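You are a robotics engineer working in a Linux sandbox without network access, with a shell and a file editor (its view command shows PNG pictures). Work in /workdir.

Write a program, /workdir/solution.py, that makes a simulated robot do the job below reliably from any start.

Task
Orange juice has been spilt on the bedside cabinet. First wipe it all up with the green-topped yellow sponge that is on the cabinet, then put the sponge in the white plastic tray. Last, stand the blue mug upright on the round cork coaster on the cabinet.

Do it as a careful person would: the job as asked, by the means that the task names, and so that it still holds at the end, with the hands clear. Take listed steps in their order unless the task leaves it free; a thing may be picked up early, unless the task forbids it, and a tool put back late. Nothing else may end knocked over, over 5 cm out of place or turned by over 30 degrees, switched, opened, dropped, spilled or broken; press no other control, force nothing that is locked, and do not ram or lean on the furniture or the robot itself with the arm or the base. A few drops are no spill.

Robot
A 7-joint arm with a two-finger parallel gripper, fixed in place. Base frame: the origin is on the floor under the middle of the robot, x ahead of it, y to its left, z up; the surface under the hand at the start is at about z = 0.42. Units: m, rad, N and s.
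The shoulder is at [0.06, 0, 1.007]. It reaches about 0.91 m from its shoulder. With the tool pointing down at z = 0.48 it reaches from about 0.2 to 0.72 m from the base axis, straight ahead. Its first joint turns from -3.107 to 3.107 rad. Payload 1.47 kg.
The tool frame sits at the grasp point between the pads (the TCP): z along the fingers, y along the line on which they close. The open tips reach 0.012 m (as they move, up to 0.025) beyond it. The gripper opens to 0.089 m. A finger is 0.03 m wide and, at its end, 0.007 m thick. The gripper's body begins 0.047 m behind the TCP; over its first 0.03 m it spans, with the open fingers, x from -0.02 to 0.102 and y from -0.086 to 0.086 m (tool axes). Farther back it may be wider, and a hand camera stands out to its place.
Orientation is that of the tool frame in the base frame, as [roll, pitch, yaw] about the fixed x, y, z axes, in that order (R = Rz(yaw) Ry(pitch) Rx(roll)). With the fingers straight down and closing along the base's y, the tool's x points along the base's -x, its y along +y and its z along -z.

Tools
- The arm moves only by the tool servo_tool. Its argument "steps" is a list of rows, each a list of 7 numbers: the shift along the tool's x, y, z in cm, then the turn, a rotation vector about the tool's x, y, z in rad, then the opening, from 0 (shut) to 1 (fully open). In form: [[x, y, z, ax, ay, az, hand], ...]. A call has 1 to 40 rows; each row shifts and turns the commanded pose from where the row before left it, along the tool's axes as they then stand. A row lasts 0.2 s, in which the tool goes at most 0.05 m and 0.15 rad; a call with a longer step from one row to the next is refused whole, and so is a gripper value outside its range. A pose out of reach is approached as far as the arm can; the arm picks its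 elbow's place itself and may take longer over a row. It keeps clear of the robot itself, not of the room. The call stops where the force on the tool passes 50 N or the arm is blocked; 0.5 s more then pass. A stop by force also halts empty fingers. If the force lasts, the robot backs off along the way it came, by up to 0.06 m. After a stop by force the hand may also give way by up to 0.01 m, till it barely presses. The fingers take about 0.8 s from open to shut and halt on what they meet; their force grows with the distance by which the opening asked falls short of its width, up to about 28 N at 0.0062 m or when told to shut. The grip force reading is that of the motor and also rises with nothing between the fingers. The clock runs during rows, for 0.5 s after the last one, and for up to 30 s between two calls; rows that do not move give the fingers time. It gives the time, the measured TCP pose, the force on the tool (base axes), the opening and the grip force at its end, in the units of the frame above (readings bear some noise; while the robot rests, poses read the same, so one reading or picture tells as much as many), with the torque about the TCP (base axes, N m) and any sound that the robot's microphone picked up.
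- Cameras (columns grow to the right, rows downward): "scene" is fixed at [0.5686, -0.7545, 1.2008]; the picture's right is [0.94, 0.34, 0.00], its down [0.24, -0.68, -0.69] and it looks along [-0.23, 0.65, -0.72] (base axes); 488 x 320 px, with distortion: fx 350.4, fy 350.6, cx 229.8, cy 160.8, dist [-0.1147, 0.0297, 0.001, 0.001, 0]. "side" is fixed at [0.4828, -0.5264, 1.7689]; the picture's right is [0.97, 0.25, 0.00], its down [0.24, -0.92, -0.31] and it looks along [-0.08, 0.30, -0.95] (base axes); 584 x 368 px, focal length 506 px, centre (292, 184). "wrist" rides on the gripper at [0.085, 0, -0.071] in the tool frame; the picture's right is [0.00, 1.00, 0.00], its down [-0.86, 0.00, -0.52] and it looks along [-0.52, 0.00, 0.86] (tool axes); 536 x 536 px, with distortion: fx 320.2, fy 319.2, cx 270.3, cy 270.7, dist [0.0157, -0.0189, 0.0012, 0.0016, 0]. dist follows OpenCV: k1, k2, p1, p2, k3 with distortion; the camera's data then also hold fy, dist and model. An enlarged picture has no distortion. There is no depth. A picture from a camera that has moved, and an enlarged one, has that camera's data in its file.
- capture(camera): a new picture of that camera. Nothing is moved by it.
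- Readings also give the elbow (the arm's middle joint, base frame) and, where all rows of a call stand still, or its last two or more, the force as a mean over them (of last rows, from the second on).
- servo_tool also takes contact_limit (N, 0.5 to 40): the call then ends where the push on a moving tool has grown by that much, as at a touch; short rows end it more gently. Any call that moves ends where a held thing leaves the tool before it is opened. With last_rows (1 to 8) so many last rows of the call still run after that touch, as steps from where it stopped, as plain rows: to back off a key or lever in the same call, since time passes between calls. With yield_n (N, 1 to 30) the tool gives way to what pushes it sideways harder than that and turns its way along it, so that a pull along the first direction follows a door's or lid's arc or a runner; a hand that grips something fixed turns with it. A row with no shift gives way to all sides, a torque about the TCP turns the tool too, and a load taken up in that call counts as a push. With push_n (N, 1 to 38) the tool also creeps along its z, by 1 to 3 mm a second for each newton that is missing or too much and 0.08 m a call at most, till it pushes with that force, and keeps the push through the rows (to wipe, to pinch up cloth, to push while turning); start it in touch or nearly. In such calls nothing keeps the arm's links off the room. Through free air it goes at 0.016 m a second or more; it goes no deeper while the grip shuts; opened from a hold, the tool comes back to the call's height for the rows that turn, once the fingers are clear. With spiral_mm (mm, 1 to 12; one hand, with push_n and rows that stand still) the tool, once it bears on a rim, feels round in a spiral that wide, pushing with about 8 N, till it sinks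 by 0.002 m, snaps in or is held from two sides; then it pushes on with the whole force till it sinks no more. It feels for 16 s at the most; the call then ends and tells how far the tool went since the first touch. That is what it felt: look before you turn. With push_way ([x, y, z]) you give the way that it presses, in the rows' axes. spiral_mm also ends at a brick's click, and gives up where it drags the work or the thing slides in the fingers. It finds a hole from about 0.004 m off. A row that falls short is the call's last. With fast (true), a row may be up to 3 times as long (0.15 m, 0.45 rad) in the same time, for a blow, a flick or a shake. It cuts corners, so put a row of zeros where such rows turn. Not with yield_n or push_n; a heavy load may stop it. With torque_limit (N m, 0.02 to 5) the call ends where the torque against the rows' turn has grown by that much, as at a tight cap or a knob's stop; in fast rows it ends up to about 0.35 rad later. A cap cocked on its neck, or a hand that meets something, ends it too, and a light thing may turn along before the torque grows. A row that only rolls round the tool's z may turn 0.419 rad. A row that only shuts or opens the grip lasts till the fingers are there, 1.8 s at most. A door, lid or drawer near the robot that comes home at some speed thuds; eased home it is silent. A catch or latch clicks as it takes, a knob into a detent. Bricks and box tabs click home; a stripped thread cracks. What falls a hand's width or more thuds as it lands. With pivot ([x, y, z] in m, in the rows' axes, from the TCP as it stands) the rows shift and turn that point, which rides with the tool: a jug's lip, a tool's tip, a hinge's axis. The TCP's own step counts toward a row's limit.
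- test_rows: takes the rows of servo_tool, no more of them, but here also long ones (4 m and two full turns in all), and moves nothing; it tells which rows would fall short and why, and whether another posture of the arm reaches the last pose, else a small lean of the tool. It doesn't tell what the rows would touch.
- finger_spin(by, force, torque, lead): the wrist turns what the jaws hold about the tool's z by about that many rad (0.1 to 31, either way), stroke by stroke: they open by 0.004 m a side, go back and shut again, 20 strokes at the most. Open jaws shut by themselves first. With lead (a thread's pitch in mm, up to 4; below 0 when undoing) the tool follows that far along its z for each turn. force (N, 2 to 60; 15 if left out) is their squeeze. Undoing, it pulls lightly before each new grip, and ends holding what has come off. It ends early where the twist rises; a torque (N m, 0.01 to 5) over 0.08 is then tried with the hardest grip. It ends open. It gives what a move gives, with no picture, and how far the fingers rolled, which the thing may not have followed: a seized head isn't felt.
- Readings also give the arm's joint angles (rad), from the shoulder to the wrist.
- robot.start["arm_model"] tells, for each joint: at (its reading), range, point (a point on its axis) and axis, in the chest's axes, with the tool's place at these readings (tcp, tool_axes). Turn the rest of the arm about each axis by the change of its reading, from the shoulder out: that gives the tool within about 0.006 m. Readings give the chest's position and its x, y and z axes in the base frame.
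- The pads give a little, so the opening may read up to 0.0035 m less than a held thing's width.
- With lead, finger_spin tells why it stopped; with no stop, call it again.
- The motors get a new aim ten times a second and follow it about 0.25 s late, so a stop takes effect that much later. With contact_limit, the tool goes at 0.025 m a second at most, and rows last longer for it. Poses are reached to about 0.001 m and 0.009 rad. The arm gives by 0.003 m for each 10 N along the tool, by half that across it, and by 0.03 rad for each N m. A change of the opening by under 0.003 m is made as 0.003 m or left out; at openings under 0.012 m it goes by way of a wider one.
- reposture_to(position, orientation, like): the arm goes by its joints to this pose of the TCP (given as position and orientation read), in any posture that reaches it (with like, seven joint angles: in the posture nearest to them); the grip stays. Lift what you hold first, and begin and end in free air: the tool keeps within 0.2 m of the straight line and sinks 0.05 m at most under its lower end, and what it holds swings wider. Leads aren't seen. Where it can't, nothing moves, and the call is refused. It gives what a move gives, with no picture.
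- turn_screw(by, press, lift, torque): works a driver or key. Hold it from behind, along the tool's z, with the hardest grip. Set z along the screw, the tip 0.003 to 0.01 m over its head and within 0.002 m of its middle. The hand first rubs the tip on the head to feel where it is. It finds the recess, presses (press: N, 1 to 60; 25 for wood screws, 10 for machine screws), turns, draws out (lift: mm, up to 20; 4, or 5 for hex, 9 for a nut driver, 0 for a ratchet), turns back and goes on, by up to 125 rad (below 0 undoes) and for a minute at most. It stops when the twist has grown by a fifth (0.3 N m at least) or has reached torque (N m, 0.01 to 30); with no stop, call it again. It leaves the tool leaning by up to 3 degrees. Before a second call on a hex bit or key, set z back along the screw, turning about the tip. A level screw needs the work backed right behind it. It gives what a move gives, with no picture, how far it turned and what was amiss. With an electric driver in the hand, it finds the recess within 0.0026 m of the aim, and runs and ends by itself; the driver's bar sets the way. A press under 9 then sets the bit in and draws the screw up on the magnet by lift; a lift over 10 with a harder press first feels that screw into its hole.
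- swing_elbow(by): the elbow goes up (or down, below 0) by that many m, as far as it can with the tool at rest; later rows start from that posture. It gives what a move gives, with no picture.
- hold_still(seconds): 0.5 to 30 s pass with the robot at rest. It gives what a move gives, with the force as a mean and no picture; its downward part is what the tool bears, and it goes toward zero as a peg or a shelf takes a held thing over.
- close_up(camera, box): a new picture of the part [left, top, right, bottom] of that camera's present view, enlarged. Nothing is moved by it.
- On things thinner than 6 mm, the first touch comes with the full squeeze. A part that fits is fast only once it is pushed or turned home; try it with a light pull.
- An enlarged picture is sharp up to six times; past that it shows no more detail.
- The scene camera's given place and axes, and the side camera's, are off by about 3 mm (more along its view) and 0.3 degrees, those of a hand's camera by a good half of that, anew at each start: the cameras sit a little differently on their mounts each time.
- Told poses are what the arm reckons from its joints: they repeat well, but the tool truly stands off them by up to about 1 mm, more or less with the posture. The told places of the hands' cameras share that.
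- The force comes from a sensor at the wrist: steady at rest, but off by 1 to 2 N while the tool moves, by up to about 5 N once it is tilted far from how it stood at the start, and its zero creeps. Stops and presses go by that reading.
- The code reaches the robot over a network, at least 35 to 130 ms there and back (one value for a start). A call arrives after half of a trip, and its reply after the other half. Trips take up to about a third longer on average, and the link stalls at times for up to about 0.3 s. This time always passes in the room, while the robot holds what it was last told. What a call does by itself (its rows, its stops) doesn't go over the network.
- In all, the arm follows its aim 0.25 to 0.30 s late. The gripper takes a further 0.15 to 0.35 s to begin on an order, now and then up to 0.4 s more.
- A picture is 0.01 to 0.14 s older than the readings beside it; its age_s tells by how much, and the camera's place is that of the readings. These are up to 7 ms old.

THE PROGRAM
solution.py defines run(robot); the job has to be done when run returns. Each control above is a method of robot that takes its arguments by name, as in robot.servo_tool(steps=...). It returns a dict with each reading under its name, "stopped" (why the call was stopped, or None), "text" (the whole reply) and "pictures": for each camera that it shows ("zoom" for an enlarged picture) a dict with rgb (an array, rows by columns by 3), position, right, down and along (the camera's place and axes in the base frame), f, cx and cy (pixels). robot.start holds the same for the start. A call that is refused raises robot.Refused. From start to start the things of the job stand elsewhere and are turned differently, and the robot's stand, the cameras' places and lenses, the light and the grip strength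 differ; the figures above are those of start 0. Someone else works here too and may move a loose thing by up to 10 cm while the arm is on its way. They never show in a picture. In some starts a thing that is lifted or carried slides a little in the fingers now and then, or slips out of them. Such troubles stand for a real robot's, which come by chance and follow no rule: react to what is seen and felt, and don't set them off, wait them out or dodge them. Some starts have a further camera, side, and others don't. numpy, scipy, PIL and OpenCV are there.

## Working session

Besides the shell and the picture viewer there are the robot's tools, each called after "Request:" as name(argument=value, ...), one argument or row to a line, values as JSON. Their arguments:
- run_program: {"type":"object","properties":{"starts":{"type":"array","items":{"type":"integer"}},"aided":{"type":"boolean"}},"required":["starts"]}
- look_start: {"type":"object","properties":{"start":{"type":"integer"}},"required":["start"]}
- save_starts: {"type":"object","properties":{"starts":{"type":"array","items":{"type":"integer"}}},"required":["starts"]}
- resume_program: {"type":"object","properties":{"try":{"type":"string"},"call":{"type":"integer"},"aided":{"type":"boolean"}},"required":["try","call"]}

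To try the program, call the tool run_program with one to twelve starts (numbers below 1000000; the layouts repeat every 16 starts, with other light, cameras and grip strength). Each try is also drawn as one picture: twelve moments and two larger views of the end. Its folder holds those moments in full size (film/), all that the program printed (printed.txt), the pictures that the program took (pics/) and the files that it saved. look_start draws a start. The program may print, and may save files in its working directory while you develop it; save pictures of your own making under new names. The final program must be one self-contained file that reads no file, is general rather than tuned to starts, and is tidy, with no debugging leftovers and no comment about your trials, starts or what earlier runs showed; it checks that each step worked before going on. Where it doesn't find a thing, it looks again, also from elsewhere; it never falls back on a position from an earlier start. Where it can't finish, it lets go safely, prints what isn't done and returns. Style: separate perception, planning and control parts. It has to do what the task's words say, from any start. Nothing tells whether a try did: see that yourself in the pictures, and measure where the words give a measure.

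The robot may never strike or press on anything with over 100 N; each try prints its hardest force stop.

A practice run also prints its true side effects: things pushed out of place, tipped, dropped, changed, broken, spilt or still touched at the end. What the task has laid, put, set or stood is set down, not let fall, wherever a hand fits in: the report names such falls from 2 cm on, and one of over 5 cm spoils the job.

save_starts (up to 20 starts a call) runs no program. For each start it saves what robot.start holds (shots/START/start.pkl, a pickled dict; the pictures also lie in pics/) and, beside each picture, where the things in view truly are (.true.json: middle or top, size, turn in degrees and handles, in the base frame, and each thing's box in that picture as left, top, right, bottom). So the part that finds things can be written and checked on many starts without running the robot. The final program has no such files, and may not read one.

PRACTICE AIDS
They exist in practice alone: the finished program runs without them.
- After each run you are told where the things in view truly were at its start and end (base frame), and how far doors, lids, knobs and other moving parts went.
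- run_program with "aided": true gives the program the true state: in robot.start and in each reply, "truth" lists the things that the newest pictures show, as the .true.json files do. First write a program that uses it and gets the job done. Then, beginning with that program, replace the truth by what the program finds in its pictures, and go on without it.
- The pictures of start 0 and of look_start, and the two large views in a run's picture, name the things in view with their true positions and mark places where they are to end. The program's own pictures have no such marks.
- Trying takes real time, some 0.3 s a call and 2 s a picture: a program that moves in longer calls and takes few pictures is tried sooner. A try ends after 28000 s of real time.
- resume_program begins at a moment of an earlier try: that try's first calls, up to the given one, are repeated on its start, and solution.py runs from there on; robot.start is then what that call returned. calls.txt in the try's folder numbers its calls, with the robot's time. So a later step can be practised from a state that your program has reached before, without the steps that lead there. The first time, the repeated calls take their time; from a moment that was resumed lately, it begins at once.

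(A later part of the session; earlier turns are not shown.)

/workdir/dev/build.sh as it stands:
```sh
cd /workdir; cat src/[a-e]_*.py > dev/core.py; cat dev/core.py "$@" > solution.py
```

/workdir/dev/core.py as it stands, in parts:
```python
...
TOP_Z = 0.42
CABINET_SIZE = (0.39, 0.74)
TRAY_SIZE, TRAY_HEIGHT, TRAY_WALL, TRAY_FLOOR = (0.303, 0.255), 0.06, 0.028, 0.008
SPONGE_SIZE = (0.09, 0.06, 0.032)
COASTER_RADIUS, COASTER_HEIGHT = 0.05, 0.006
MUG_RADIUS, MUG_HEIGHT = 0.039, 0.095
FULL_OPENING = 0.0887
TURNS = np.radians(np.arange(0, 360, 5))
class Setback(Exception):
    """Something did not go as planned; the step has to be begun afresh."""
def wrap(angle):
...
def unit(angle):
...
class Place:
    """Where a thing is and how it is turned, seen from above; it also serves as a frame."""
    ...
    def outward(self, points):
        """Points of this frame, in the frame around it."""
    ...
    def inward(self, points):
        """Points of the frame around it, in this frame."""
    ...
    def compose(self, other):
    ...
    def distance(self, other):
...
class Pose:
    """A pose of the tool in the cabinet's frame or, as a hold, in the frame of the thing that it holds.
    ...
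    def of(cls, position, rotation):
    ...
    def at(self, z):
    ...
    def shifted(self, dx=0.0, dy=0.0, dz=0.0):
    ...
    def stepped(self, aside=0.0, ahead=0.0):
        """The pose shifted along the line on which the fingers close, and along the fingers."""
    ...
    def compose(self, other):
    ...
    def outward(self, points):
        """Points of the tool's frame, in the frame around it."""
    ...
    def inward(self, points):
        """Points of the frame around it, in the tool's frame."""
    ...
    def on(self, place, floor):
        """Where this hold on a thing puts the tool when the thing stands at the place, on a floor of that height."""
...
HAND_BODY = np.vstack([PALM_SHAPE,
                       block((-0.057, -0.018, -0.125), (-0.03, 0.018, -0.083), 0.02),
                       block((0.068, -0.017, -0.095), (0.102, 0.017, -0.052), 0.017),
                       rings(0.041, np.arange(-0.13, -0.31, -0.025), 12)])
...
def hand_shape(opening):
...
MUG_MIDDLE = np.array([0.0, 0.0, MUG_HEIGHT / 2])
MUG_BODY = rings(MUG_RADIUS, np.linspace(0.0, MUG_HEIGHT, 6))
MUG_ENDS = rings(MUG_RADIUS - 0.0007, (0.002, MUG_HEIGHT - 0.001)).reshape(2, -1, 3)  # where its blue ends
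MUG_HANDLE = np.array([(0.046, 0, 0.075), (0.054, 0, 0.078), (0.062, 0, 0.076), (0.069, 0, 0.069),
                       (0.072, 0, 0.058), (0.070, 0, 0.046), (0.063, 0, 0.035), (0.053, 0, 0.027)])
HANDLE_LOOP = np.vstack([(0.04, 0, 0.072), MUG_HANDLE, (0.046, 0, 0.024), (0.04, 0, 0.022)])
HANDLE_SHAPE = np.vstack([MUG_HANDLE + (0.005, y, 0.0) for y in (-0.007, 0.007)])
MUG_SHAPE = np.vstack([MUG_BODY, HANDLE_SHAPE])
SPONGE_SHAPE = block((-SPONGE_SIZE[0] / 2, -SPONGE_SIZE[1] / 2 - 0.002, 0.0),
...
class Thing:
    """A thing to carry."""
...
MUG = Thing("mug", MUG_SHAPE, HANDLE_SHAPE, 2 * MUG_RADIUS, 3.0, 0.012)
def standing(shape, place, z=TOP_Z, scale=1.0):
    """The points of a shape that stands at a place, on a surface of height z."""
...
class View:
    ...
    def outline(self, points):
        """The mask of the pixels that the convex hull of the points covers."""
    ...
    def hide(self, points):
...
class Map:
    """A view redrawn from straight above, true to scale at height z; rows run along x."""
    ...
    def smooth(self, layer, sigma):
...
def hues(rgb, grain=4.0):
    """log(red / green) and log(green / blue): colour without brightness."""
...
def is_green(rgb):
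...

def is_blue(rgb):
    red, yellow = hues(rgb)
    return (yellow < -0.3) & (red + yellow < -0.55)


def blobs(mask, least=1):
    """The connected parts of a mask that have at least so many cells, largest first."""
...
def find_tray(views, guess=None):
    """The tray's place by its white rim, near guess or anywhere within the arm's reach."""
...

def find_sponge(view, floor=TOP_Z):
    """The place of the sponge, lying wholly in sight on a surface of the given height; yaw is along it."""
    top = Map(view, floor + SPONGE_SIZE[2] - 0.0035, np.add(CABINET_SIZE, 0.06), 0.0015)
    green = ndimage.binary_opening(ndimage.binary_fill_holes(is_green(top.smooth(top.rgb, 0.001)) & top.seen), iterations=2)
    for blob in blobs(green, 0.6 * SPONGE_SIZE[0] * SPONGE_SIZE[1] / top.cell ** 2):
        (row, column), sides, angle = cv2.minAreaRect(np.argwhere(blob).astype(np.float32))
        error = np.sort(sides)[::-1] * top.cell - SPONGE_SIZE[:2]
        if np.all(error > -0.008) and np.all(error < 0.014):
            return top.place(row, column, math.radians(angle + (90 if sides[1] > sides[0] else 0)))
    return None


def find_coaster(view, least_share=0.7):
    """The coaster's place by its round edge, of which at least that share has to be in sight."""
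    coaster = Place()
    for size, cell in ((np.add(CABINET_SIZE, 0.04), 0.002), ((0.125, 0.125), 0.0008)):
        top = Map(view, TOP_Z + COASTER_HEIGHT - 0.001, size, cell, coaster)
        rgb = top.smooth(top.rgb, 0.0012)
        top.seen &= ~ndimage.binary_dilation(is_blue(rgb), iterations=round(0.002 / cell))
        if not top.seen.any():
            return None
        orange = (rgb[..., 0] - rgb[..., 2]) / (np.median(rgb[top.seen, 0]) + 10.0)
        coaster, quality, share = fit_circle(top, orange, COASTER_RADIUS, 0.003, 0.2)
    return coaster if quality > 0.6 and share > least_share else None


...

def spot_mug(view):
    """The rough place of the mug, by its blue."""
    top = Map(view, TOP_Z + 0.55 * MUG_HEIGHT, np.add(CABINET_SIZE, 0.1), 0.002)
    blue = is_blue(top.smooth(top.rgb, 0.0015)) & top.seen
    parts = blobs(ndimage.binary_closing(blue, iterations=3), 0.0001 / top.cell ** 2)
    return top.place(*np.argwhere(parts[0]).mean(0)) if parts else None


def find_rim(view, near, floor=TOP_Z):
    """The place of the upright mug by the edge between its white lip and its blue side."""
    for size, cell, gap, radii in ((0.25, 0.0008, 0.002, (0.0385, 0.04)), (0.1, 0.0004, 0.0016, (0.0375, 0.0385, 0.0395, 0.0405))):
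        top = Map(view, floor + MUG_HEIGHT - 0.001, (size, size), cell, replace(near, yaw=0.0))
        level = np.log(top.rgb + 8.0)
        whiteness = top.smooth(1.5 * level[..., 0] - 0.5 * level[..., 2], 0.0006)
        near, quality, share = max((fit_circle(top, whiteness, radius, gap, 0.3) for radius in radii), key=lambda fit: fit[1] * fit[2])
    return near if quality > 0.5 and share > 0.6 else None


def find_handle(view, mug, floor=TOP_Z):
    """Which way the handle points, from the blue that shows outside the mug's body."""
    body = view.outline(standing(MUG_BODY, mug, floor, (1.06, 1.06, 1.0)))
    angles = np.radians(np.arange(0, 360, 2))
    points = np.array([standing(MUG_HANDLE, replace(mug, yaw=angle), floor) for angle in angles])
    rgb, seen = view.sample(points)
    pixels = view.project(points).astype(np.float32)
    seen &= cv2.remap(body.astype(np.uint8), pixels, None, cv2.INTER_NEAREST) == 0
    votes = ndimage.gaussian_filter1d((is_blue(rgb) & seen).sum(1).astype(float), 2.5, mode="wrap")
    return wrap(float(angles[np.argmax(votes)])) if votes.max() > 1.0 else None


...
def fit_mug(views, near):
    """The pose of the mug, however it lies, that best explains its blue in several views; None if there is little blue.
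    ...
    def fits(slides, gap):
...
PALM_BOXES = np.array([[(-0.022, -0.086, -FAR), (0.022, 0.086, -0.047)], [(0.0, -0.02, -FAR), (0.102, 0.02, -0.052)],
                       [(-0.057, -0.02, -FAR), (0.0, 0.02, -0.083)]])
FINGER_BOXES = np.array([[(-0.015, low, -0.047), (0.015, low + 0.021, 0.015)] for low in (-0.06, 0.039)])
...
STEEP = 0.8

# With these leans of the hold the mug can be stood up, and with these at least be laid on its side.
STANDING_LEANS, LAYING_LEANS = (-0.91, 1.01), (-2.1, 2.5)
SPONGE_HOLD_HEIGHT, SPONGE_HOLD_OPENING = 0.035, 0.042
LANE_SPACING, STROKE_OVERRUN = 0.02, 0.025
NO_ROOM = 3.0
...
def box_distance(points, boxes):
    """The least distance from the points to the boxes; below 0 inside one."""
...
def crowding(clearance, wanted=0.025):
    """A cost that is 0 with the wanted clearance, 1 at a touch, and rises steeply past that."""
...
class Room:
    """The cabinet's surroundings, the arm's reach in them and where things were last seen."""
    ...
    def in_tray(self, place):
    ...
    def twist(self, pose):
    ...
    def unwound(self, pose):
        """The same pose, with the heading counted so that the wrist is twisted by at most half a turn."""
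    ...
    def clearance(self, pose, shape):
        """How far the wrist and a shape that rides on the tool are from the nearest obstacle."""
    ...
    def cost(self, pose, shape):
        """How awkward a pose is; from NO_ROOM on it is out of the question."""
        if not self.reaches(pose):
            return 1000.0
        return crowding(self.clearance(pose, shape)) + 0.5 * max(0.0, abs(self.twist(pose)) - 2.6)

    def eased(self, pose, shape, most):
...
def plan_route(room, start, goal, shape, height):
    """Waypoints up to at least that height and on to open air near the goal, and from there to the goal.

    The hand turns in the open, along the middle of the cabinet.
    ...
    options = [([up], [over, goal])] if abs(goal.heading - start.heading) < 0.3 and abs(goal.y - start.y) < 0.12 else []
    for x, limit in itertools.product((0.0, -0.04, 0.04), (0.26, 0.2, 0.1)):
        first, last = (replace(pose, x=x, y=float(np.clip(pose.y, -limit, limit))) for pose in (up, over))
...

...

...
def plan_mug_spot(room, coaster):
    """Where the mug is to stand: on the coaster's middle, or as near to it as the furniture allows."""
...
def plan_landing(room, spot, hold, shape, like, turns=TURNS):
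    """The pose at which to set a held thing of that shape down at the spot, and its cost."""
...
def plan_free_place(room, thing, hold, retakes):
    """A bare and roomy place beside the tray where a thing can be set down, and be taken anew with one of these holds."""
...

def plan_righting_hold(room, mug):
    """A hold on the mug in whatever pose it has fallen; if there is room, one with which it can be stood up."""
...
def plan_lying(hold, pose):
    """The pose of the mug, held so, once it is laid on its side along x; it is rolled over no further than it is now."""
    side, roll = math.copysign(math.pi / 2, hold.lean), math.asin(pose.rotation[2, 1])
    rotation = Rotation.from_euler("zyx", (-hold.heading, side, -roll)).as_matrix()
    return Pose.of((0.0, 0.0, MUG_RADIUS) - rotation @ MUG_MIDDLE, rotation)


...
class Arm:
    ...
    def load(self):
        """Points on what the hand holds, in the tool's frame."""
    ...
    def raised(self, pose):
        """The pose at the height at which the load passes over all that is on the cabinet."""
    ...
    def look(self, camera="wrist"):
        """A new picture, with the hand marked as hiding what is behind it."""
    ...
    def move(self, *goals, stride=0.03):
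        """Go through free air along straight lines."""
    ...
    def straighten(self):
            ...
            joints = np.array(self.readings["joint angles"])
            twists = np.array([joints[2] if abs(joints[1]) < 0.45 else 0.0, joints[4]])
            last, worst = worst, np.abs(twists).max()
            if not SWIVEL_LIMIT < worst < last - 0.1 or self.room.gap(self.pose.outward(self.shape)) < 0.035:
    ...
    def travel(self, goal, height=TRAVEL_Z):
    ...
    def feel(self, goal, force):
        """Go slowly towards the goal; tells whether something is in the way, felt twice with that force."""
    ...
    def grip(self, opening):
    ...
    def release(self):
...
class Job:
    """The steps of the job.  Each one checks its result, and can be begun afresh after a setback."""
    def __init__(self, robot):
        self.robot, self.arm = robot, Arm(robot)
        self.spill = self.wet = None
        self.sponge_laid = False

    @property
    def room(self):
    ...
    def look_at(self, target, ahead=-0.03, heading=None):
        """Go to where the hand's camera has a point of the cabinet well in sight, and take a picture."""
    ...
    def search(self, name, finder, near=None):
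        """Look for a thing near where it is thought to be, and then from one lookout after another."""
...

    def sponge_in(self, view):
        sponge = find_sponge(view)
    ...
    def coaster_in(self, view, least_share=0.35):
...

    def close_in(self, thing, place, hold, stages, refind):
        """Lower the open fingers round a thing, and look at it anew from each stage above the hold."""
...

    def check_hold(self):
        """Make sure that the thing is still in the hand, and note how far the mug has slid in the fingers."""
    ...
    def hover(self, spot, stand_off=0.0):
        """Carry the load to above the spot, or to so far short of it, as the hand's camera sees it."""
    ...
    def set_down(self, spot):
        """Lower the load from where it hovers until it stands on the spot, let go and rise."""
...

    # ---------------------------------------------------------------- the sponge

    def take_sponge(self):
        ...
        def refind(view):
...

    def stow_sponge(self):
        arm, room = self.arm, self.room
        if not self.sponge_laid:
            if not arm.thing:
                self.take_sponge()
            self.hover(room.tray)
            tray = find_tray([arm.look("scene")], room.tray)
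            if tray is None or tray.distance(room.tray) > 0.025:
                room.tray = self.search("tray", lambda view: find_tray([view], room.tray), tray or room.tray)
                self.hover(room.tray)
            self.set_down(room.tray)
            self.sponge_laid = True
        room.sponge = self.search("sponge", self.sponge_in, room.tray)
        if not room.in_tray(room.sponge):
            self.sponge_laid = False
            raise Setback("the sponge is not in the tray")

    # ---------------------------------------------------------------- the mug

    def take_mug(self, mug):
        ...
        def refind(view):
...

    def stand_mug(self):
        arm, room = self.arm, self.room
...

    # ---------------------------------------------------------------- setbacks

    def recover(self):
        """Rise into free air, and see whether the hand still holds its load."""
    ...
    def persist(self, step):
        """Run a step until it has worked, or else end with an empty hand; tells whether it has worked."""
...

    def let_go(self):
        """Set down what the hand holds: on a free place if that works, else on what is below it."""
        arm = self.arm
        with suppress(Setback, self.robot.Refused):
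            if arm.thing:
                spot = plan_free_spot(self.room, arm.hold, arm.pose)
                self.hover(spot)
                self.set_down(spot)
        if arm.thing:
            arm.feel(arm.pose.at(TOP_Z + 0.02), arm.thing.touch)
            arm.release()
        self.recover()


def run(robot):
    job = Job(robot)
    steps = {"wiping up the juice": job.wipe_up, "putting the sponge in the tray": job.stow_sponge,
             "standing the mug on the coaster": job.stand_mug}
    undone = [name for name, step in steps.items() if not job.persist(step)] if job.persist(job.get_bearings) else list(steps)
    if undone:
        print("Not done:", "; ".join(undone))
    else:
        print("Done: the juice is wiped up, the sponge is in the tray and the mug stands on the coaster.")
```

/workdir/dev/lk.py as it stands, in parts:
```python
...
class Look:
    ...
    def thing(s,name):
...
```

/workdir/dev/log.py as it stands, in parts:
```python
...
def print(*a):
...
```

View /workdir/dev/o.png

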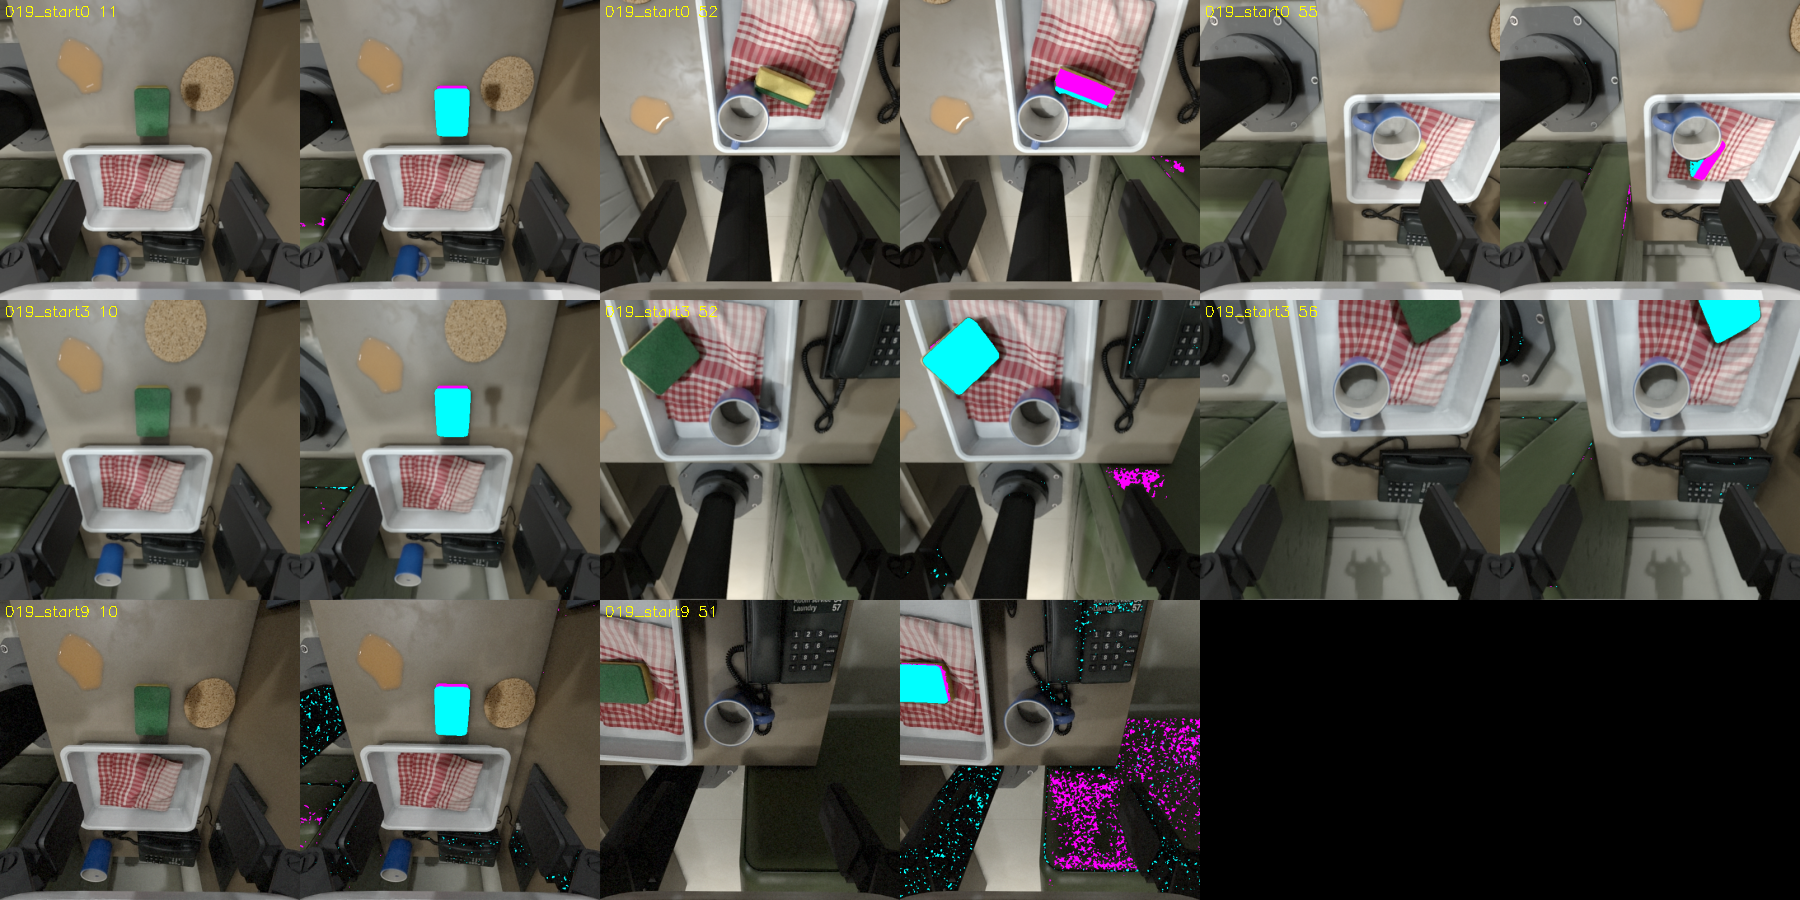

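```bash
cd /workdir && python3 - <<'E'
def sub(path, old, new, count=1):
    s=open(path).read(); assert s.count(old)>=1, (path, old); open(path,'w').write(s.replace(old,new,count))
def swap(path, start, end, new):
    s=open(path).read(); a=s.index(start); b=s.index(end,a) if end else len(s); open(path,'w').write(s[:a]+new+s[b:])

# ---------------- perception
sub('src/b_percept.py','''def is_blue(rgb):''','''def is_green_or_yellow(rgb):
    red, yellow = hues(rgb, 15.0)
    return is_green(rgb) | (yellow > 0.5) & (red < 0.3 * yellow)


def is_blue(rgb):''')
swap('src/b_percept.py','def find_sponge','def find_coaster','''def find_sponge(view, floor=TOP_Z):
    """The place of the sponge, lying wholly in sight on a surface of the given height; yaw is along it.

    It is known by its green top or, where that is tilted or turned down, by its whole outline.
    """
    for has_colour, height, under, over in ((is_green, 0.0285, 0.008, 0.014), (is_green_or_yellow, 0.022, 0.016, 0.03)):
        top = Map(view, floor + height, np.add(CABINET_SIZE, 0.06), 0.0015)
        mask = ndimage.binary_fill_holes(has_colour(top.smooth(top.rgb, 0.001)) & top.seen)
        for blob in blobs(ndimage.binary_opening(mask, iterations=2), 0.6 * SPONGE_SIZE[0] * SPONGE_SIZE[1] / top.cell ** 2):
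            (row, column), sides, angle = cv2.minAreaRect(np.argwhere(blob).astype(np.float32))
            error = np.sort(sides)[::-1] * top.cell - SPONGE_SIZE[:2]
            whole = has_colour is is_green or top.seen[ndimage.binary_dilation(blob, iterations=2)].all()
            if whole and np.all(error > -under) and np.all(error < over):
                return top.place(row, column, math.radians(angle + (90 if sides[1] > sides[0] else 0)))
    return None


''')
swap('src/b_percept.py','def spot_mug','def find_rim','''def spot_colour(view, has_colour, z, least_area):
    """The middle of the largest patch of a colour on the cabinet, taken to be at height z."""
    top = Map(view, z, np.add(CABINET_SIZE, 0.1), 0.002)
    mask = has_colour(top.smooth(top.rgb, 0.0015)) & top.seen
    parts = blobs(ndimage.binary_closing(mask, iterations=3), least_area / top.cell ** 2)
    return top.place(*np.argwhere(parts[0]).mean(0)) if parts else None


def spot_sponge(view):
    """The rough place of the sponge, however it lies."""
    return find_sponge(view, TOP_Z + TRAY_FLOOR) or spot_colour(view, is_green_or_yellow, TOP_Z + SPONGE_SIZE[2], 0.002)


def spot_mug(view):
    """The rough place of the mug, however it lies."""
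    return spot_colour(view, is_blue, TOP_Z + 0.55 * MUG_HEIGHT, 0.0001)


''')

# ---------------- planning
sub('src/c_plan.py','''# With these leans of the hold the mug can be stood up, and with these at least be laid on its side.
STANDING_LEANS, LAYING_LEANS = (-0.91, 1.01), (-2.1, 2.5)
''','')
sub('src/c_plan.py','''        return crowding(self.clearance(pose, shape)) + 0.5 * max(0.0, abs(self.twist(pose)) - 2.6)
''','''        clearance = min(self.clearance(pose, shape), pose.outward(HAND_BODY)[:, 2].min() - TOP_Z)
        return crowding(clearance) + 0.5 * max(0.0, abs(self.twist(pose)) - 2.6)
''')
sub('src/c_plan.py','itertools.product((0.0, -0.04, 0.04), (0.26, 0.2, 0.1))','itertools.product((0.0, -0.04, 0.04, -0.07), (0.26, 0.2, 0.1))')
swap('src/c_plan.py','def plan_righting_hold',None,'''def can_stand_up(hold):
    """Whether the mug can be stood on the cabinet with this hold."""
    return abs(hold.lean) < 1.01 and hold.outward(HAND_BODY)[:, 2].min() > 0.015


def holds_at(turn, lean):
    """The best hold on the mug's body from this direction, and one on its handle where that lies in the hand's way.

    Each comes with its cost, the opening to go in with and the width that is gripped.
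    """
    towards_wrist = -math.copysign(1.0, lean) * unit(turn)
    options = []
    for height, short in itertools.product((0.017, 0.03, 0.0475, 0.06, 0.07, 0.078), (0.0, 0.005, 0.01)):
        hold = Pose(*(short * towards_wrist), height, turn, lean)
        gap = min(box_distance(hold.inward(MUG_SHAPE), PALM_BOXES), box_distance(hold.inward(HANDLE_SHAPE), FINGER_BOXES))
        options.append((crowding(gap, 0.008) + 30 * short + 8 * abs(height - MUG_MIDDLE[2]), hold, FULL_OPENING, MUG.width))
    yield min(options, key=lambda option: option[0])
    if towards_wrist[0] > 0.85 and math.sin(abs(lean)) > 0.6:
        for opening in (0.034, 0.05):
            cost = 1.0 + 4 * towards_wrist[1] ** 2 + crowding(opening - HANDLE_WIDTH, 0.04)
            yield cost, Pose(0.072, 0.0, 0.056, turn, lean), opening, HANDLE_WIDTH


def plan_righting_hold(room, mug):
    """A hold on the mug, however it has fallen, with the opening to go in with and the width that is gripped.

    Where there is room, it is one with which the mug can be stood up.
    """
    floor, options = room.floor(Place(*mug.outward(MUG_MIDDLE)[:2])), []
    for turn, lean in itertools.product(wrap(TURNS[::2]), np.arange(-21, 26) * 0.1):
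        steepness = -mug.compose(Pose(0.0, 0.0, 0.0, turn, lean)).rotation[2, 2]
        for fit, hold, opening, width in holds_at(turn, lean) if steepness > 0.5 else ():
            pose, hand = mug.compose(hold), hand_shape(opening)
            taking = fit + room.cost(pose, hand) + crowding(pose.outward(hand)[:, 2].min() - floor, 0.015)
            detour = 0.5 * lean ** 2 if can_stand_up(hold) else 1.5
            options.append((taking + detour - steepness + 0.01 * abs(room.twist(pose)), taking, (hold, opening, width)))
    _, taking, best = min(options, key=lambda option: option[0])
    if taking > 2 * NO_ROOM:
        raise Setback("there is no room to take the fallen mug")
    return best


def plan_lying(hold, pose):
    """The pose of the mug, held so, once it is laid on its side with its mouth along x, and rolled as it is now."""
    side, roll = math.copysign(math.pi / 2, hold.lean), math.asin(pose.rotation[2, 1])
    rotation = Rotation.from_euler("zyxz", (-hold.heading, side, -roll, math.pi * (side < 0))).as_matrix()
    return Pose.of((0.0, 0.0, MUG_RADIUS) - rotation @ MUG_MIDDLE, rotation)

''')
sub('src/c_plan.py','''    side, roll = math.copysign(math.pi / 2, hold.lean), math.asin(pose.rotation[2, 1])
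    rotation = Rotation.from_euler("zyxz", (-hold.heading, side, -roll, math.pi * (side < 0))).as_matrix()
    return Pose.of((0.0, 0.0, MUG_RADIUS) - rotation @ MUG_MIDDLE, rotation)
''','''    side, roll = math.copysign(1.0, hold.lean), math.asin(pose.rotation[2, 1])
    rotation = Rotation.from_euler("zyx", (math.pi * (side < 0) - hold.heading, math.pi / 2, -side * roll)).as_matrix()
    return Pose.of((0.0, 0.0, MUG_RADIUS) - rotation @ MUG_MIDDLE, rotation)
''')
sub('src/c_plan.py','''LANE_SPACING,''','''# Holds with which the mug is easily taken anew: when it stands, and when it lies with its mouth along x.
UPRIGHT_HOLDS = [Pose(0.0, 0.0, 0.06, turn) for turn in (0.0, math.pi)]
LYING_HOLDS = [Pose(0.03, 0.0, 0.045, math.pi, 0.8)]
LANE_SPACING,''')
sub('src/a_head.py','MUG_RADIUS, MUG_HEIGHT = 0.039, 0.095','MUG_RADIUS, MUG_HEIGHT, HANDLE_WIDTH = 0.039, 0.095, 0.013')
swap('src/a_head.py','MUG_HANDLE = ','MUG_SHAPE = ','''MUG_HANDLE = np.array([(0.04, 0, 0.072), (0.046, 0, 0.075), (0.054, 0, 0.078), (0.062, 0, 0.076), (0.069, 0, 0.069),
                       (0.072, 0, 0.058), (0.070, 0, 0.046), (0.063, 0, 0.035), (0.053, 0, 0.027), (0.04, 0, 0.022)])
HANDLE_SHAPE = np.vstack([MUG_HANDLE + (0.005, y, 0.0) for y in (-0.007, 0.007)])
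''')
sub('src/b_percept.py','HANDLE_LOOP','MUG_HANDLE')
sub('src/b_percept.py','standing(MUG_HANDLE, replace','standing(MUG_HANDLE[1:-1], replace')

# ---------------- control
sub('src/d_control.py','''            twists = np.array([joints[2] if abs(joints[1]) < 0.45 else 0.0, joints[4]])
''','''            twists = joints[[2, 4]] * (abs(joints[1]) < 0.45, -self.pose.rotation[2, 2] > STEEP)
''')

# ---------------- job
sub('src/e_job.py','''        self.sponge_laid = False

    @property''','''        self.sponge_laid = self.mug_tried = False
        self.wiped = self.sponge_stowed = self.mug_stood = False

    @property''')
sub('src/e_job.py','''    def sponge_in(self, view):''','''    def look_for_tray(self, near):
        self.room.tray = self.search("tray", lambda view: find_tray([view], self.room.tray), near)

    def sponge_in(self, view):''')
swap('src/e_job.py','    def close_in','    def check_hold','''    def reach_round(self, thing, goal, short=0.0):
        """Feel the open fingers forward to the goal, or to so far short of it; where one lands on an edge, try beside it."""
        arm = self.arm
        for aside in (0.0, 0.003, -0.003):
            if aside:
                back = goal.inward(arm.pose.position) * (1.0, 0.0, 1.0) + (0.0, aside, -0.006)
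                arm.move(goal.shifted(*(goal.rotation @ back)))
            if not arm.feel(goal.stepped(aside), 4.0) or np.linalg.norm(arm.pose.position - goal.position) < short:
                return
        raise Setback(f"the fingers met something at the {thing.name}")

    def close_in(self, thing, place, hold, stages, refind):
        """Lower the open fingers round a thing, and look at it anew from each stage above the hold."""
        arm, planned, floor = self.arm, place, self.room.floor(place)
        arm.travel(hold.on(place, floor).shifted(dz=stages[0]))
        for stage in (*stages[1:], 0.0):
            place = refind(arm.look())
            if place is None or place.distance(planned) > 0.008 or abs(place.yaw - planned.yaw) > 0.12:
                raise Setback(f"the {thing.name} is not where it was")
            self.reach_round(thing, hold.on(place, floor).shifted(dz=stage))

''')
sub('src/e_job.py','''    # ---------------------------------------------------------------- the sponge
''','''    def park(self, retakes):
        """Set the load down on a free place."""
        arm = self.arm
        place = plan_free_place(self.room, arm.thing, arm.hold, retakes)
        goal = arm.raised(arm.hold.on(place, TOP_Z))
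        arm.travel(goal, goal.z)
        self.check_hold()
        self.set_down(place)

    # ---------------------------------------------------------------- the sponge
''')
sub('src/e_job.py','''        self.wet = None

    def stow''','''        self.wet, self.wiped = None, True

    def stow''')
swap('src/e_job.py','    def stow_sponge','    # ---------------------------------------------------------------- the mug','''    def stow_sponge(self):
        arm, room = self.arm, self.room
        self.sponge_stowed = False
        if not self.sponge_laid:
            if not arm.thing:
                self.take_sponge()
            self.hover(room.tray)
            tray = find_tray([arm.look("scene")], room.tray)
            if tray is None or tray.distance(room.tray) > 0.025:
                self.look_for_tray(tray or room.tray)
                self.hover(room.tray)
            self.set_down(room.tray)
        room.sponge = self.search("sponge", spot_sponge, room.tray)
        self.sponge_stowed = self.sponge_laid = room.in_tray(room.sponge)
        if not self.sponge_stowed:
            raise Setback("the sponge is not in the tray")

''')
sub('src/e_job.py','''            self.set_down(room.tray)
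        room.sponge''','''            self.set_down(room.tray)
            self.sponge_laid = True
        room.sponge''')
swap('src/e_job.py','    def stand_mug','    # ---------------------------------------------------------------- setbacks','''    def take_fallen_mug(self, mug, views):
        arm = self.arm
        hold, arm.asked_opening, width = plan_righting_hold(self.room, mug)
        arm.travel(mug.compose(hold).stepped(ahead=-0.08))
        planned, mug = mug, fit_mug(views + [arm.look()], Place(*mug.outward(MUG_MIDDLE)[:2]))
        if np.abs(mug.outward(MUG_SHAPE) - planned.outward(MUG_SHAPE)).max() > 0.02:
            raise Setback("the mug is not where it was")
        self.reach_round(MUG, mug.compose(hold), short=0.008)
        arm.grip(0.0)
        arm.thing, arm.hold = replace(MUG, width=width, sag=0.03), hold
        self.check_hold()
        arm.move(arm.raised(arm.pose), stride=0.015)
        self.check_hold()

    def right_mug(self):
        """Make sure that the mug stands upright.  Where it has to be, it is first laid where there is more room."""
        arm, room = self.arm, self.room
        room.mug = None
        self.look_for_tray(room.tray)
        for _ in range(3):
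            near = self.search("mug", spot_mug, spot_mug(arm.look("scene")))
            views = [self.look_at(near.xy, heading=heading) for heading in (-0.5 * math.pi, 0.0, 0.5 * math.pi)]
            mug, rims = fit_mug(views, near), [rim for rim in map(self.mug_in, views) if rim]
            if mug is None:
                raise Setback("the mug is out of sight")
            if mug.rotation[2, 2] > 0.5 and any(a.distance(b) < 0.006 for a, b in itertools.combinations(rims, 2)):
                return
            self.take_fallen_mug(mug, views)
            if can_stand_up(arm.hold):
                self.park(UPRIGHT_HOLDS)
            else:
                lying = plan_lying(arm.hold, arm.pose)
                shape = lying.outward(MUG_SHAPE)
                arm.thing, arm.hold = replace(arm.thing, shape=shape, bulges=shape), lying.compose(arm.hold)
                self.park(LYING_HOLDS)
        raise Setback("the mug does not stand upright")

    def stand_mug(self):
        arm, room = self.arm, self.room
        if arm.thing is not MUG:
            if self.mug_tried:
                self.let_go()
                self.right_mug()
                self.stow_sponge()
            self.mug_tried = True
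            self.take_mug(self.search("mug", self.mug_in, spot_mug(arm.look("scene"))))
        self.hover(room.coaster, stand_off=0.05)
        room.coaster = (self.coaster_in(arm.look()) or self.coaster_in(arm.look("scene"), 0.6)
                        or self.search("coaster", self.coaster_in, room.coaster))
        spot = plan_mug_spot(room, room.coaster)
        if plan_landing(room, spot, arm.hold, HANDLE_SHAPE, arm.pose)[1] > NO_ROOM:
            self.park(UPRIGHT_HOLDS)
            raise Setback("the mug has to be taken with another hold")
        self.hover(spot)
        self.set_down(spot)
        view = self.look_at(spot.xy)
        mug = find_rim(view, spot, room.floor(spot))
        view.hide(standing(MUG_BODY * (1.06, 1.06, 1.0), mug or spot, room.floor(spot)))
        room.coaster = self.coaster_in(view, 0.2) or room.coaster
        if mug is None or mug.distance(room.coaster) > COASTER_RADIUS - MUG_RADIUS + 0.002:
            raise Setback("the mug does not stand on the coaster")
        self.mug_stood = True

''')
swap('src/e_job.py','    def let_go',None,'''    def let_go(self):
        """Set down what the hand holds: on a free place if that works, else on what is below it."""
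        arm = self.arm
        with suppress(Setback, self.robot.Refused):
            if arm.thing:
                self.park([arm.hold])
        if arm.thing:
            arm.feel(arm.pose.at(TOP_Z + 0.02), arm.thing.touch)
            arm.release()
        self.recover()


def run(robot):
    job = Job(robot)
    if job.persist(job.get_bearings):
        for step in (job.wipe_up, job.stow_sponge, job.stand_mug):
            job.persist(step)
    results = {"wiping up the juice": job.wiped, "putting the sponge in the tray": job.sponge_stowed,
               "standing the mug on the coaster": job.mug_stood}
    if all(results.values()):
        print("Done: the juice is wiped up, the sponge is in the tray and the mug stands on the coaster.")
    else:
        print("Not done:", "; ".join(name for name, done in results.items() if not done))
''')
E
sh dev/build.sh && cat > dev/t13.py <<'E'
import sys,time; sys.path.insert(0,'dev')
from lk import *
import core
for r,(m,cab,tr,co) in pickle.load(open('dev/fits.pkl','rb')).items():
    room=Room(Place(*cab)); room.tray=Place(*tr); room.coaster=Place(*co); m=Pose(*m)
    t0=time.time()
    try: h,op,w=plan_righting_hold(room,m)
    except Setback as e: print(r,e); continue
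    p=m.compose(h); f=lambda p: np.round(astuple(p),3).tolist()
    print(r[4:],'%.1fs'%(time.time()-t0),op,'hold',f(h),'pose',f(p),'clear %.3f'%room.clearance(p,hand_shape(op)),'palm %.3f'%box_distance(h.inward(MUG_SHAPE),PALM_BOXES))
    t0=time.time()
    if can_stand_up(h):
        pl=plan_free_place(room,MUG,h,UPRIGHT_HOLDS); q=h.on(pl,TOP_Z)
    else:
        ly=plan_lying(h,p); sh=ly.outward(MUG_SHAPE); th=Thing('mug',sh,sh,0.078,3,0.03); hh=ly.compose(h)
        print('     lying hold',f(hh),'axis',np.round(ly.rotation[:,2],2),'handle',np.round(ly.rotation[:,0],2),np.round(m.rotation[:,0],2))
        pl=plan_free_place(room,th,hh,LYING_HOLDS); q=hh.on(pl,TOP_Z)
    print('     %.1fs'%(time.time()-t0),f(pl),f(room.unwound(q)),'clear %.3f'%room.clearance(q,hand_shape(FULL_OPENING)))
E
python3 dev/t13.py
```

```text
start0 1.7s 0.0887 hold [0.0, -0.0, 0.078, 2.269, 0.5, 0.0] pose [-0.069, 0.061, 0.495, -1.144, 0.486, -0.017] clear 0.004 palm 0.014
     1.7s [0.0, 0.24, 0.0] [0.0, 0.24, 0.498, 2.269, 0.5, 0.0] clear 0.068
start1 1.3s 0.0887 hold [-0.0, -0.0, 0.07, -2.443, -0.4, 0.0] pose [-0.028, -0.27, 0.488, -3.06, 0.469, 0.442] clear 0.002 palm 0.010
     1.6s [0.0, 0.24, 1.745] [0.0, 0.24, 0.49, -0.698, -0.4, 0.0] clear 0.037
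019_start2 there is no room to take the fallen mug
start3 1.6s 0.0887 hold [-0.0, -0.0, 0.06, 0.873, 0.0, 0.0] pose [-0.052, -0.053, 0.485, -0.851, 0.022, -0.035] clear 0.015 palm 0.012
     1.3s [0.0, 0.24, 0.0] [0.0, 0.24, 0.48, 0.873, 0.0, 0.0] clear 0.078
start4 1.1s 0.034 hold [0.072, 0.0, 0.056, -0.175, -2.0, 0.0] pose [-0.154, -0.111, 0.505, -0.27, -0.489, -0.732] clear 0.000 palm 0.039
     lying hold [0.009, -0.052, 0.089, 2.878, -0.343, -0.677] axis [ 1.  0. -0.] handle [ 0.   -0.72  0.69] [0.09 0.73 0.68]
     1.0s [0.03, 0.3, 0.0] [0.039, 0.248, 0.509, 2.878, -0.343, -0.677] clear 0.026
start5 1.1s 0.05 hold [0.072, 0.0, 0.056, 0.0, -1.8, 0.0] pose [-0.144, -0.145, 0.529, -0.109, -0.348, -0.162] clear 0.019 palm 0.042
     lying hold [0.008, -0.011, 0.11, 3.106, -0.226, -0.156] axis [1. 0. 0.] handle [-0.   -0.15  0.99] [0.13 0.14 0.98]
     1.1s [0.06, 0.24, 3.142] [0.052, 0.251, 0.53, -0.035, -0.226, -0.156] clear 0.022
start6 0.8s 0.0887 hold [-0.0, 0.0, 0.048, 1.745, -1.6, 0.0] pose [-0.167, -0.137, 0.461, -0.983, -0.065, -0.246] clear 0.014 palm 0.008
     lying hold [-0.0, 0.0, 0.039, 3.135, -0.028, -0.245] axis [1. 0. 0.] handle [-0.    1.    0.07] [-0.82 -0.56  0.07]
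     0.7s [0.06, 0.28, 3.491] [0.06, 0.28, 0.459, 0.342, -0.028, -0.245] clear 0.024
start7 0.8s 0.0887 hold [-0.002, 0.004, 0.048, 2.094, -1.8, 0.0] pose [-0.143, -0.296, 0.462, -0.415, -0.263, -0.05] clear 0.023 palm 0.007
     lying hold [0.0, -0.0, 0.044, 3.13, -0.229, -0.05] axis [ 1. -0.  0.] handle [ 0.    0.89 -0.46] [-0.36 -0.81 -0.46]
     1.2s [0.0, 0.24, 3.84] [-0.0, 0.24, 0.464, 0.687, -0.229, -0.05] clear 0.078
start8 0.9s 0.0887 hold [0.002, 0.01, 0.048, 1.396, -1.8, 0.0] pose [-0.126, -0.176, 0.469, 0.029, -0.241, 0.569] clear 0.000 palm 0.012
     lying hold [-0.0, 0.005, 0.048, -3.02, -0.195, 0.563] axis [1. 0. 0.] handle [-0.    0.93 -0.37] [-0.1  -0.92 -0.37]
     1.0s [0.0, 0.28, 3.491] [0.002, 0.275, 0.468, 0.471, -0.195, 0.563] clear 0.044
start9 1.7s 0.0887 hold [-0.0, -0.0, 0.06, 0.524, 0.0, 0.0] pose [-0.049, -0.177, 0.475, -1.01, 0.052, -0.049] clear 0.027 palm 0.012
     1.3s [0.0, 0.26, 0.0] [0.0, 0.26, 0.48, 0.524, 0.0, 0.0] clear 0.056
start10 0.9s 0.0887 hold [-0.0, 0.0, 0.048, -1.047, 1.6, 0.0] pose [-0.068, -0.298, 0.456, -2.862, 0.05, 0.033] clear 0.021 palm 0.008
     lying hold [-0.0, -0.0, 0.039, -0.001, 0.029, 0.033] axis [ 1. -0.  0.] handle [ 0.    0.88 -0.47] [ 0.23 -0.85 -0.47]
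     1.2s [0.0, 0.28, 4.189] [-0.0, 0.28, 0.459, -2.095, 0.029, 0.033] clear 0.068
start11 1.3s 0.0887 hold [0.002, -0.01, 0.048, 1.745, 1.0, 0.0] pose [-0.078, 0.036, 0.485, 2.121, -0.038, -0.013] clear 0.004 palm 0.002
     1.7s [0.0, 0.3, 4.887] [-0.009, 0.297, 0.467, 0.349, 1.0, 0.0] clear 0.030
```

```bash
cd /workdir && sed -i 's/    self.wet = None$/    self.wet, self.wiped = None, True/' dev/drop.py && sh dev/build.sh dev/log.py dev/drop.py && python3 -c "import solution"
```

```text
(no output)
```

Request:
run_program(
  starts=[5,7,11],
  aided=true,
)

```text
start 5: the program ran to its end; ended at 482 s after 204 calls; force stops 0; side effects: mug tipped; sponge was laid on the spill, not wiped over it; picture: runs/021_start5/film.png
truly, at the start (base frame, m): sponge middle [0.43, 0.1, 0.436]; white plastic tray middle [0.4, -0.09, 0.45], turned -90.0 degrees; mug middle [0.277, -0.383, 0.467], turned -9.0 degrees; coaster top [0.437, 0.221, 0.426], turned -86.0 degrees; room light switch middle [0.587, 0.0, 0.553], turned to 7.0 degrees (shut -7.0, open 7.0); sofa light switch middle [0.587, -0.026, 0.553], turned to 7.0 degrees (shut -7.0, open 7.0); bed light switch middle [0.587, -0.051, 0.553], turned to 7.0 degrees (shut -7.0, open 7.0); reading light switch middle [0.587, -0.077, 0.553], turned to -7.0 degrees (shut -7.0, open 7.0); fan switch middle [0.587, -0.102, 0.553], turned to -7.0 degrees (shut -7.0, open 7.0); coaster middle [0.437, 0.221, 0.423], turned -86.0 degrees; telephone line plug middle [0.586, -0.134, 0.523], turned -90.0 degrees; checked cloth middle [0.406, -0.096, 0.429], its own corners [[0.318, 0.008, 0.427], [0.309, -0.011, 0.429], [0.361, 0.008, 0.426], [0.353, 0.014, 0.432]], 26% lying open; telephone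 line cord middle [0.555, -0.217, 0.435]
truly, at the end (base frame, m): sponge middle [0.399, -0.062, 0.444]; white plastic tray middle [0.401, -0.068, 0.45], turned -99.0 degrees; mug middle [0.256, 0.31, 0.431], turned -108.0 degrees; coaster top [0.437, 0.221, 0.426], turned -86.0 degrees; coaster middle [0.437, 0.221, 0.423], turned -86.0 degrees
truly, parts that move: room light switch turns from -7 (shut) to 7 (open) degrees: 7 at the start, 7 to 7 on the way, 7 at the end; sofa light switch turns from -7 (shut) to 7 (open) degrees: 7 at the start, 7 to 7 on the way, 7 at the end; bed light switch turns from -7 (shut) to 7 (open) degrees: 7 at the start, 7 to 7 on the way, 7 at the end; reading light switch turns from -7 (shut) to 7 (open) degrees: -7 at the start, -7 to -7 on the way, -7 at the end; fan switch turns from -7 (shut) to 7 (open) degrees: -7 at the start, -7 to -7 on the way, -7 at the end; lower bedside drawer slides from 0 (shut) to 260 (open) mm: 0 at the start, 0 to 0 on the way, 0 at the end; eight key slides from 0 (shut) to 2 (open) mm: -0 at the start, -0 to -0 on the way, -0 at the end; zero key slides from 0 (shut) to 2 (open) mm: -0 at the start, -0 to -0 on the way, -0 at the end
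DROPPED near [-0.084 -0.22   0.59 ]
Setback: the arm let it fall
Setback: there is no room to take the fallen mug
Setback: there is no room to take the fallen mug
Setback: there is no room to take the fallen mug
Setback: there is no room to take the fallen mug
Setback: there is no room to take the fallen mug
Setback: there is no room to take the fallen mug
Setback: there is no room to take the fallen mug
Not done: standing the mug on the coaster

start 7: the program ran to its end; ended at 669 s after 316 calls; force stops 0; side effects: sponge was laid on the spill, not wiped over it; picture: runs/021_start7/film.png
truly, at the start (base frame, m): sponge middle [0.53, 0.1, 0.436]; white plastic tray middle [0.5, -0.09, 0.45], turned -90.0 degrees; mug middle [0.362, -0.408, 0.467], turned -164.0 degrees; coaster top [0.541, 0.218, 0.426], turned 86.0 degrees; room light switch middle [0.687, 0.0, 0.553], turned to 7.0 degrees (shut -7.0, open 7.0); sofa light switch middle [0.687, -0.026, 0.553], turned to 7.0 degrees (shut -7.0, open 7.0); bed light switch middle [0.687, -0.051, 0.553], turned to 7.0 degrees (shut -7.0, open 7.0); reading light switch middle [0.687, -0.077, 0.553], turned to -7.0 degrees (shut -7.0, open 7.0); fan switch middle [0.687, -0.102, 0.553], turned to -7.0 degrees (shut -7.0, open 7.0); telephone line plug middle [0.686, -0.134, 0.523], turned -90.0 degrees; checked cloth middle [0.506, -0.096, 0.429], its own corners [[0.418, 0.008, 0.427], [0.409, -0.011, 0.429], [0.461, 0.008, 0.426], [0.453, 0.014, 0.432]], 26% lying open; coaster middle [0.541, 0.218, 0.423], turned 86.0 degrees
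truly, at the end (base frame, m): sponge middle [0.501, -0.085, 0.444]; white plastic tray middle [0.5, -0.09, 0.45], turned -90.0 degrees; mug middle [0.422, 0.23, 0.467], turned 155.0 degrees; coaster top [0.542, 0.218, 0.426], turned 86.0 degrees; coaster middle [0.542, 0.218, 0.423], turned 86.0 degrees; room light switch middle [0.687, 0.0, 0.553], turned to 7.0 degrees (shut -7.0, open 7.0); sofa light switch middle [0.687, -0.026, 0.553], turned to 7.0 degrees (shut -7.0, open 7.0); checked cloth middle [0.507, -0.096, 0.429], its own corners [[0.418, 0.008, 0.427], [0.409, -0.011, 0.428], [0.461, 0.008, 0.426], [0.453, 0.014, 0.432]], 26% lying open; upper bedside drawer middle [0.466, 0.015, 0.285], slid to 0.0 (shut 0.0, open 0.26); bed light switch middle [0.687, -0.051, 0.553], turned to 7.0 degrees (shut -7.0, open 7.0); reading light switch middle [0.687, -0.077, 0.553], turned to -7.0 degrees (shut -7.0, open 7.0); fan switch middle [0.687, -0.102, 0.553], turned to -7.0 degrees (shut -7.0, open 7.0)
truly, parts that move: room light switch turns from -7 (shut) to 7 (open) degrees: 7 at the start, 7 to 7 on the way, 7 at the end; sofa light switch turns from -7 (shut) to 7 (open) degrees: 7 at the start, 7 to 7 on the way, 7 at the end; bed light switch turns from -7 (shut) to 7 (open) degrees: 7 at the start, 7 to 7 on the way, 7 at the end; reading light switch turns from -7 (shut) to 7 (open) degrees: -7 at the start, -7 to -7 on the way, -7 at the end; fan switch turns from -7 (shut) to 7 (open) degrees: -7 at the start, -7 to -7 on the way, -7 at the end; upper bedside drawer slides from 0 (shut) to 260 (open) mm: 0 at the start, 0 to 0 on the way, 0 at the end; lower bedside drawer slides from 0 (shut) to 260 (open) mm: 0 at the start, 0 to 0 on the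 way, 0 at the end; star key slides from 0 (shut) to 2 (open) mm: -0 at the start, -0 to -0 on the way, -0 at the end
DROPPED near [-0.12  -0.322  0.588]
Setback: the arm let it fall
Setback: the mug is not where it was
Setback: the mug is not where it was
Setback: the mug is not where it was
Setback: the mug is not where it was
Setback: the mug is not where it was
Setback: the mug is not where it was
Setback: the mug is not where it was
Not done: standing the mug on the coaster

start 11: the program ran to its end; ended at 200 s after 107 calls; force stops 0; side effects: sponge was laid on the spill, not wiped over it; picture: runs/021_start11/film.png
truly, at the start (base frame, m): sponge middle [0.48, 0.1, 0.436]; white plastic tray middle [0.45, -0.09, 0.45], turned -90.0 degrees; mug middle [0.385, -0.4, 0.467], turned -85.0 degrees; coaster top [0.593, 0.194, 0.426], turned 11.0 degrees; fan switch middle [0.637, -0.102, 0.553], turned to -7.0 degrees (shut -7.0, open 7.0); reading light switch middle [0.637, -0.077, 0.553], turned to -7.0 degrees (shut -7.0, open 7.0); bed light switch middle [0.637, -0.051, 0.553], turned to 7.0 degrees (shut -7.0, open 7.0); telephone line plug middle [0.636, -0.134, 0.523], turned -90.0 degrees; sofa light switch middle [0.637, -0.026, 0.553], turned to 7.0 degrees (shut -7.0, open 7.0); room light switch middle [0.637, 0.0, 0.553], turned to 7.0 degrees (shut -7.0, open 7.0); checked cloth middle [0.456, -0.096, 0.429], its own corners [[0.368, 0.008, 0.427], [0.359, -0.011, 0.429], [0.411, 0.008, 0.426], [0.403, 0.014, 0.432]], 26% lying open; telephone handset middle [0.538, -0.313, 0.466], turned -88.0 degrees; telephone line cord middle [0.605, -0.217, 0.435]; coiled handset cord middle [0.414, -0.297, 0.43]; one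 key middle [0.52, -0.361, 0.455], slid to -0.0 (shut 0.0, open 0.002); four key middle [0.504, -0.362, 0.453], slid to -0.0 (shut 0.0, open 0.002)
truly, at the end (base frame, m): sponge middle [0.452, -0.07, 0.444]; white plastic tray middle [0.446, -0.076, 0.45], turned -93.0 degrees; mug middle [0.577, 0.186, 0.473], turned -139.0 degrees; coaster top [0.593, 0.194, 0.426], turned 11.0 degrees; room light switch middle [0.637, 0.0, 0.553], turned to 7.0 degrees (shut -7.0, open 7.0); sofa light switch middle [0.637, -0.026, 0.553], turned to 7.0 degrees (shut -7.0, open 7.0); coaster middle [0.593, 0.194, 0.423], turned 11.0 degrees; bed light switch middle [0.637, -0.051, 0.553], turned to 7.0 degrees (shut -7.0, open 7.0); reading light switch middle [0.637, -0.077, 0.553], turned to -7.0 degrees (shut -7.0, open 7.0); fan switch middle [0.637, -0.102, 0.553], turned to -7.0 degrees (shut -7.0, open 7.0); checked cloth middle [0.451, -0.084, 0.428], its own corners [[0.363, 0.024, 0.427], [0.353, 0.004, 0.427], [0.41, 0.022, 0.425], [0.401, 0.029, 0.43]], 27% lying open
truly, parts that move: fan switch turns from -7 (shut) to 7 (open) degrees: -7 at the start, -7 to -7 on the way, -7 at the end; reading light switch turns from -7 (shut) to 7 (open) degrees: -7 at the start, -7 to -7 on the way, -7 at the end; bed light switch turns from -7 (shut) to 7 (open) degrees: 7 at the start, 7 to 7 on the way, 7 at the end; sofa light switch turns from -7 (shut) to 7 (open) degrees: 7 at the start, 7 to 7 on the way, 7 at the end; room light switch turns from -7 (shut) to 7 (open) degrees: 7 at the start, 7 to 7 on the way, 7 at the end; one key slides from 0 (shut) to 2 (open) mm: -0 at the start, -0 to -0 on the way, -0 at the end; four key slides from 0 (shut) to 2 (open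) mm: -0 at the start, -0 to -0 on the way, -0 at the end; upper bedside drawer slides from 0 (shut) to 260 (open) mm: 0 at the start, 0 to 0 on the way, 0 at the end
DROPPED near [-0.07   0.074  0.59 ]
Setback: the arm let it fall
Done: the juice is wiped up, the sponge is in the tray and the mug stands on the coaster.
```

```bash
cd /workdir; python3 dev/summ.py 021
```

```text
runs/021_start5 minW (0.027, '71') maxJ5 0.7 straighten 17
   @48 MOVED sponge [0.003, 0.011, 0.444] None tilt None
   @48 MOVED white plastic tray [0.005, 0.006, 0.45] -97.0 tilt 0
   @48 MOVED checked cloth [0.01, -0.003, 0.429] None tilt None
   @49 PRINT DROPPED near [-0.084 -0.22   0.59 ]
   @49 PRINT Setback: the arm let it fall
   @74 MOVED sponge [0.004, 0.015, 0.444] None tilt None
   @82 MOVED mug [-0.139, 0.387, 0.431] -108.0 tilt 87
   @96 PRINT Setback: there is no room to take the fallen mug
runs/021_start7 minW (0.027, '73') maxJ5 1.7 straighten 24
   @47 TEXT heard: thud
   @47 MOVED coiled handset cord [-0.03, -0.206, 0.431] None tilt None
   @48 PRINT DROPPED near [-0.12  -0.322  0.588]
   @48 PRINT Setback: the arm let it fall
   @85 MOVED mug [-0.048, 0.305, 0.452] 27.0 tilt 89
   @140 PRINT Setback: the mug is not where it was
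   @169 PRINT Setback: the mug is not where it was
   @198 PRINT Setback: the mug is not where it was
runs/021_start11 minW (0.043, '103') maxJ5 2.3 straighten 7
   @47 MOVED sponge [0.0, 0.01, 0.444] None tilt None
   @47 MOVED white plastic tray [-0.006, 0.004, 0.45] -93.0 tilt 0
   @47 MOVED checked cloth [-0.001, -0.004, 0.428] None tilt None
   @48 PRINT DROPPED near [-0.07   0.074  0.59 ]
   @48 PRINT Setback: the arm let it fall
   @83 hold [0.0, 0.0, 0.065, 0.873, -0.2, 0.0] -> [0.0, 0.0, 0.07, -0.785, -0.4, 0.0]
```

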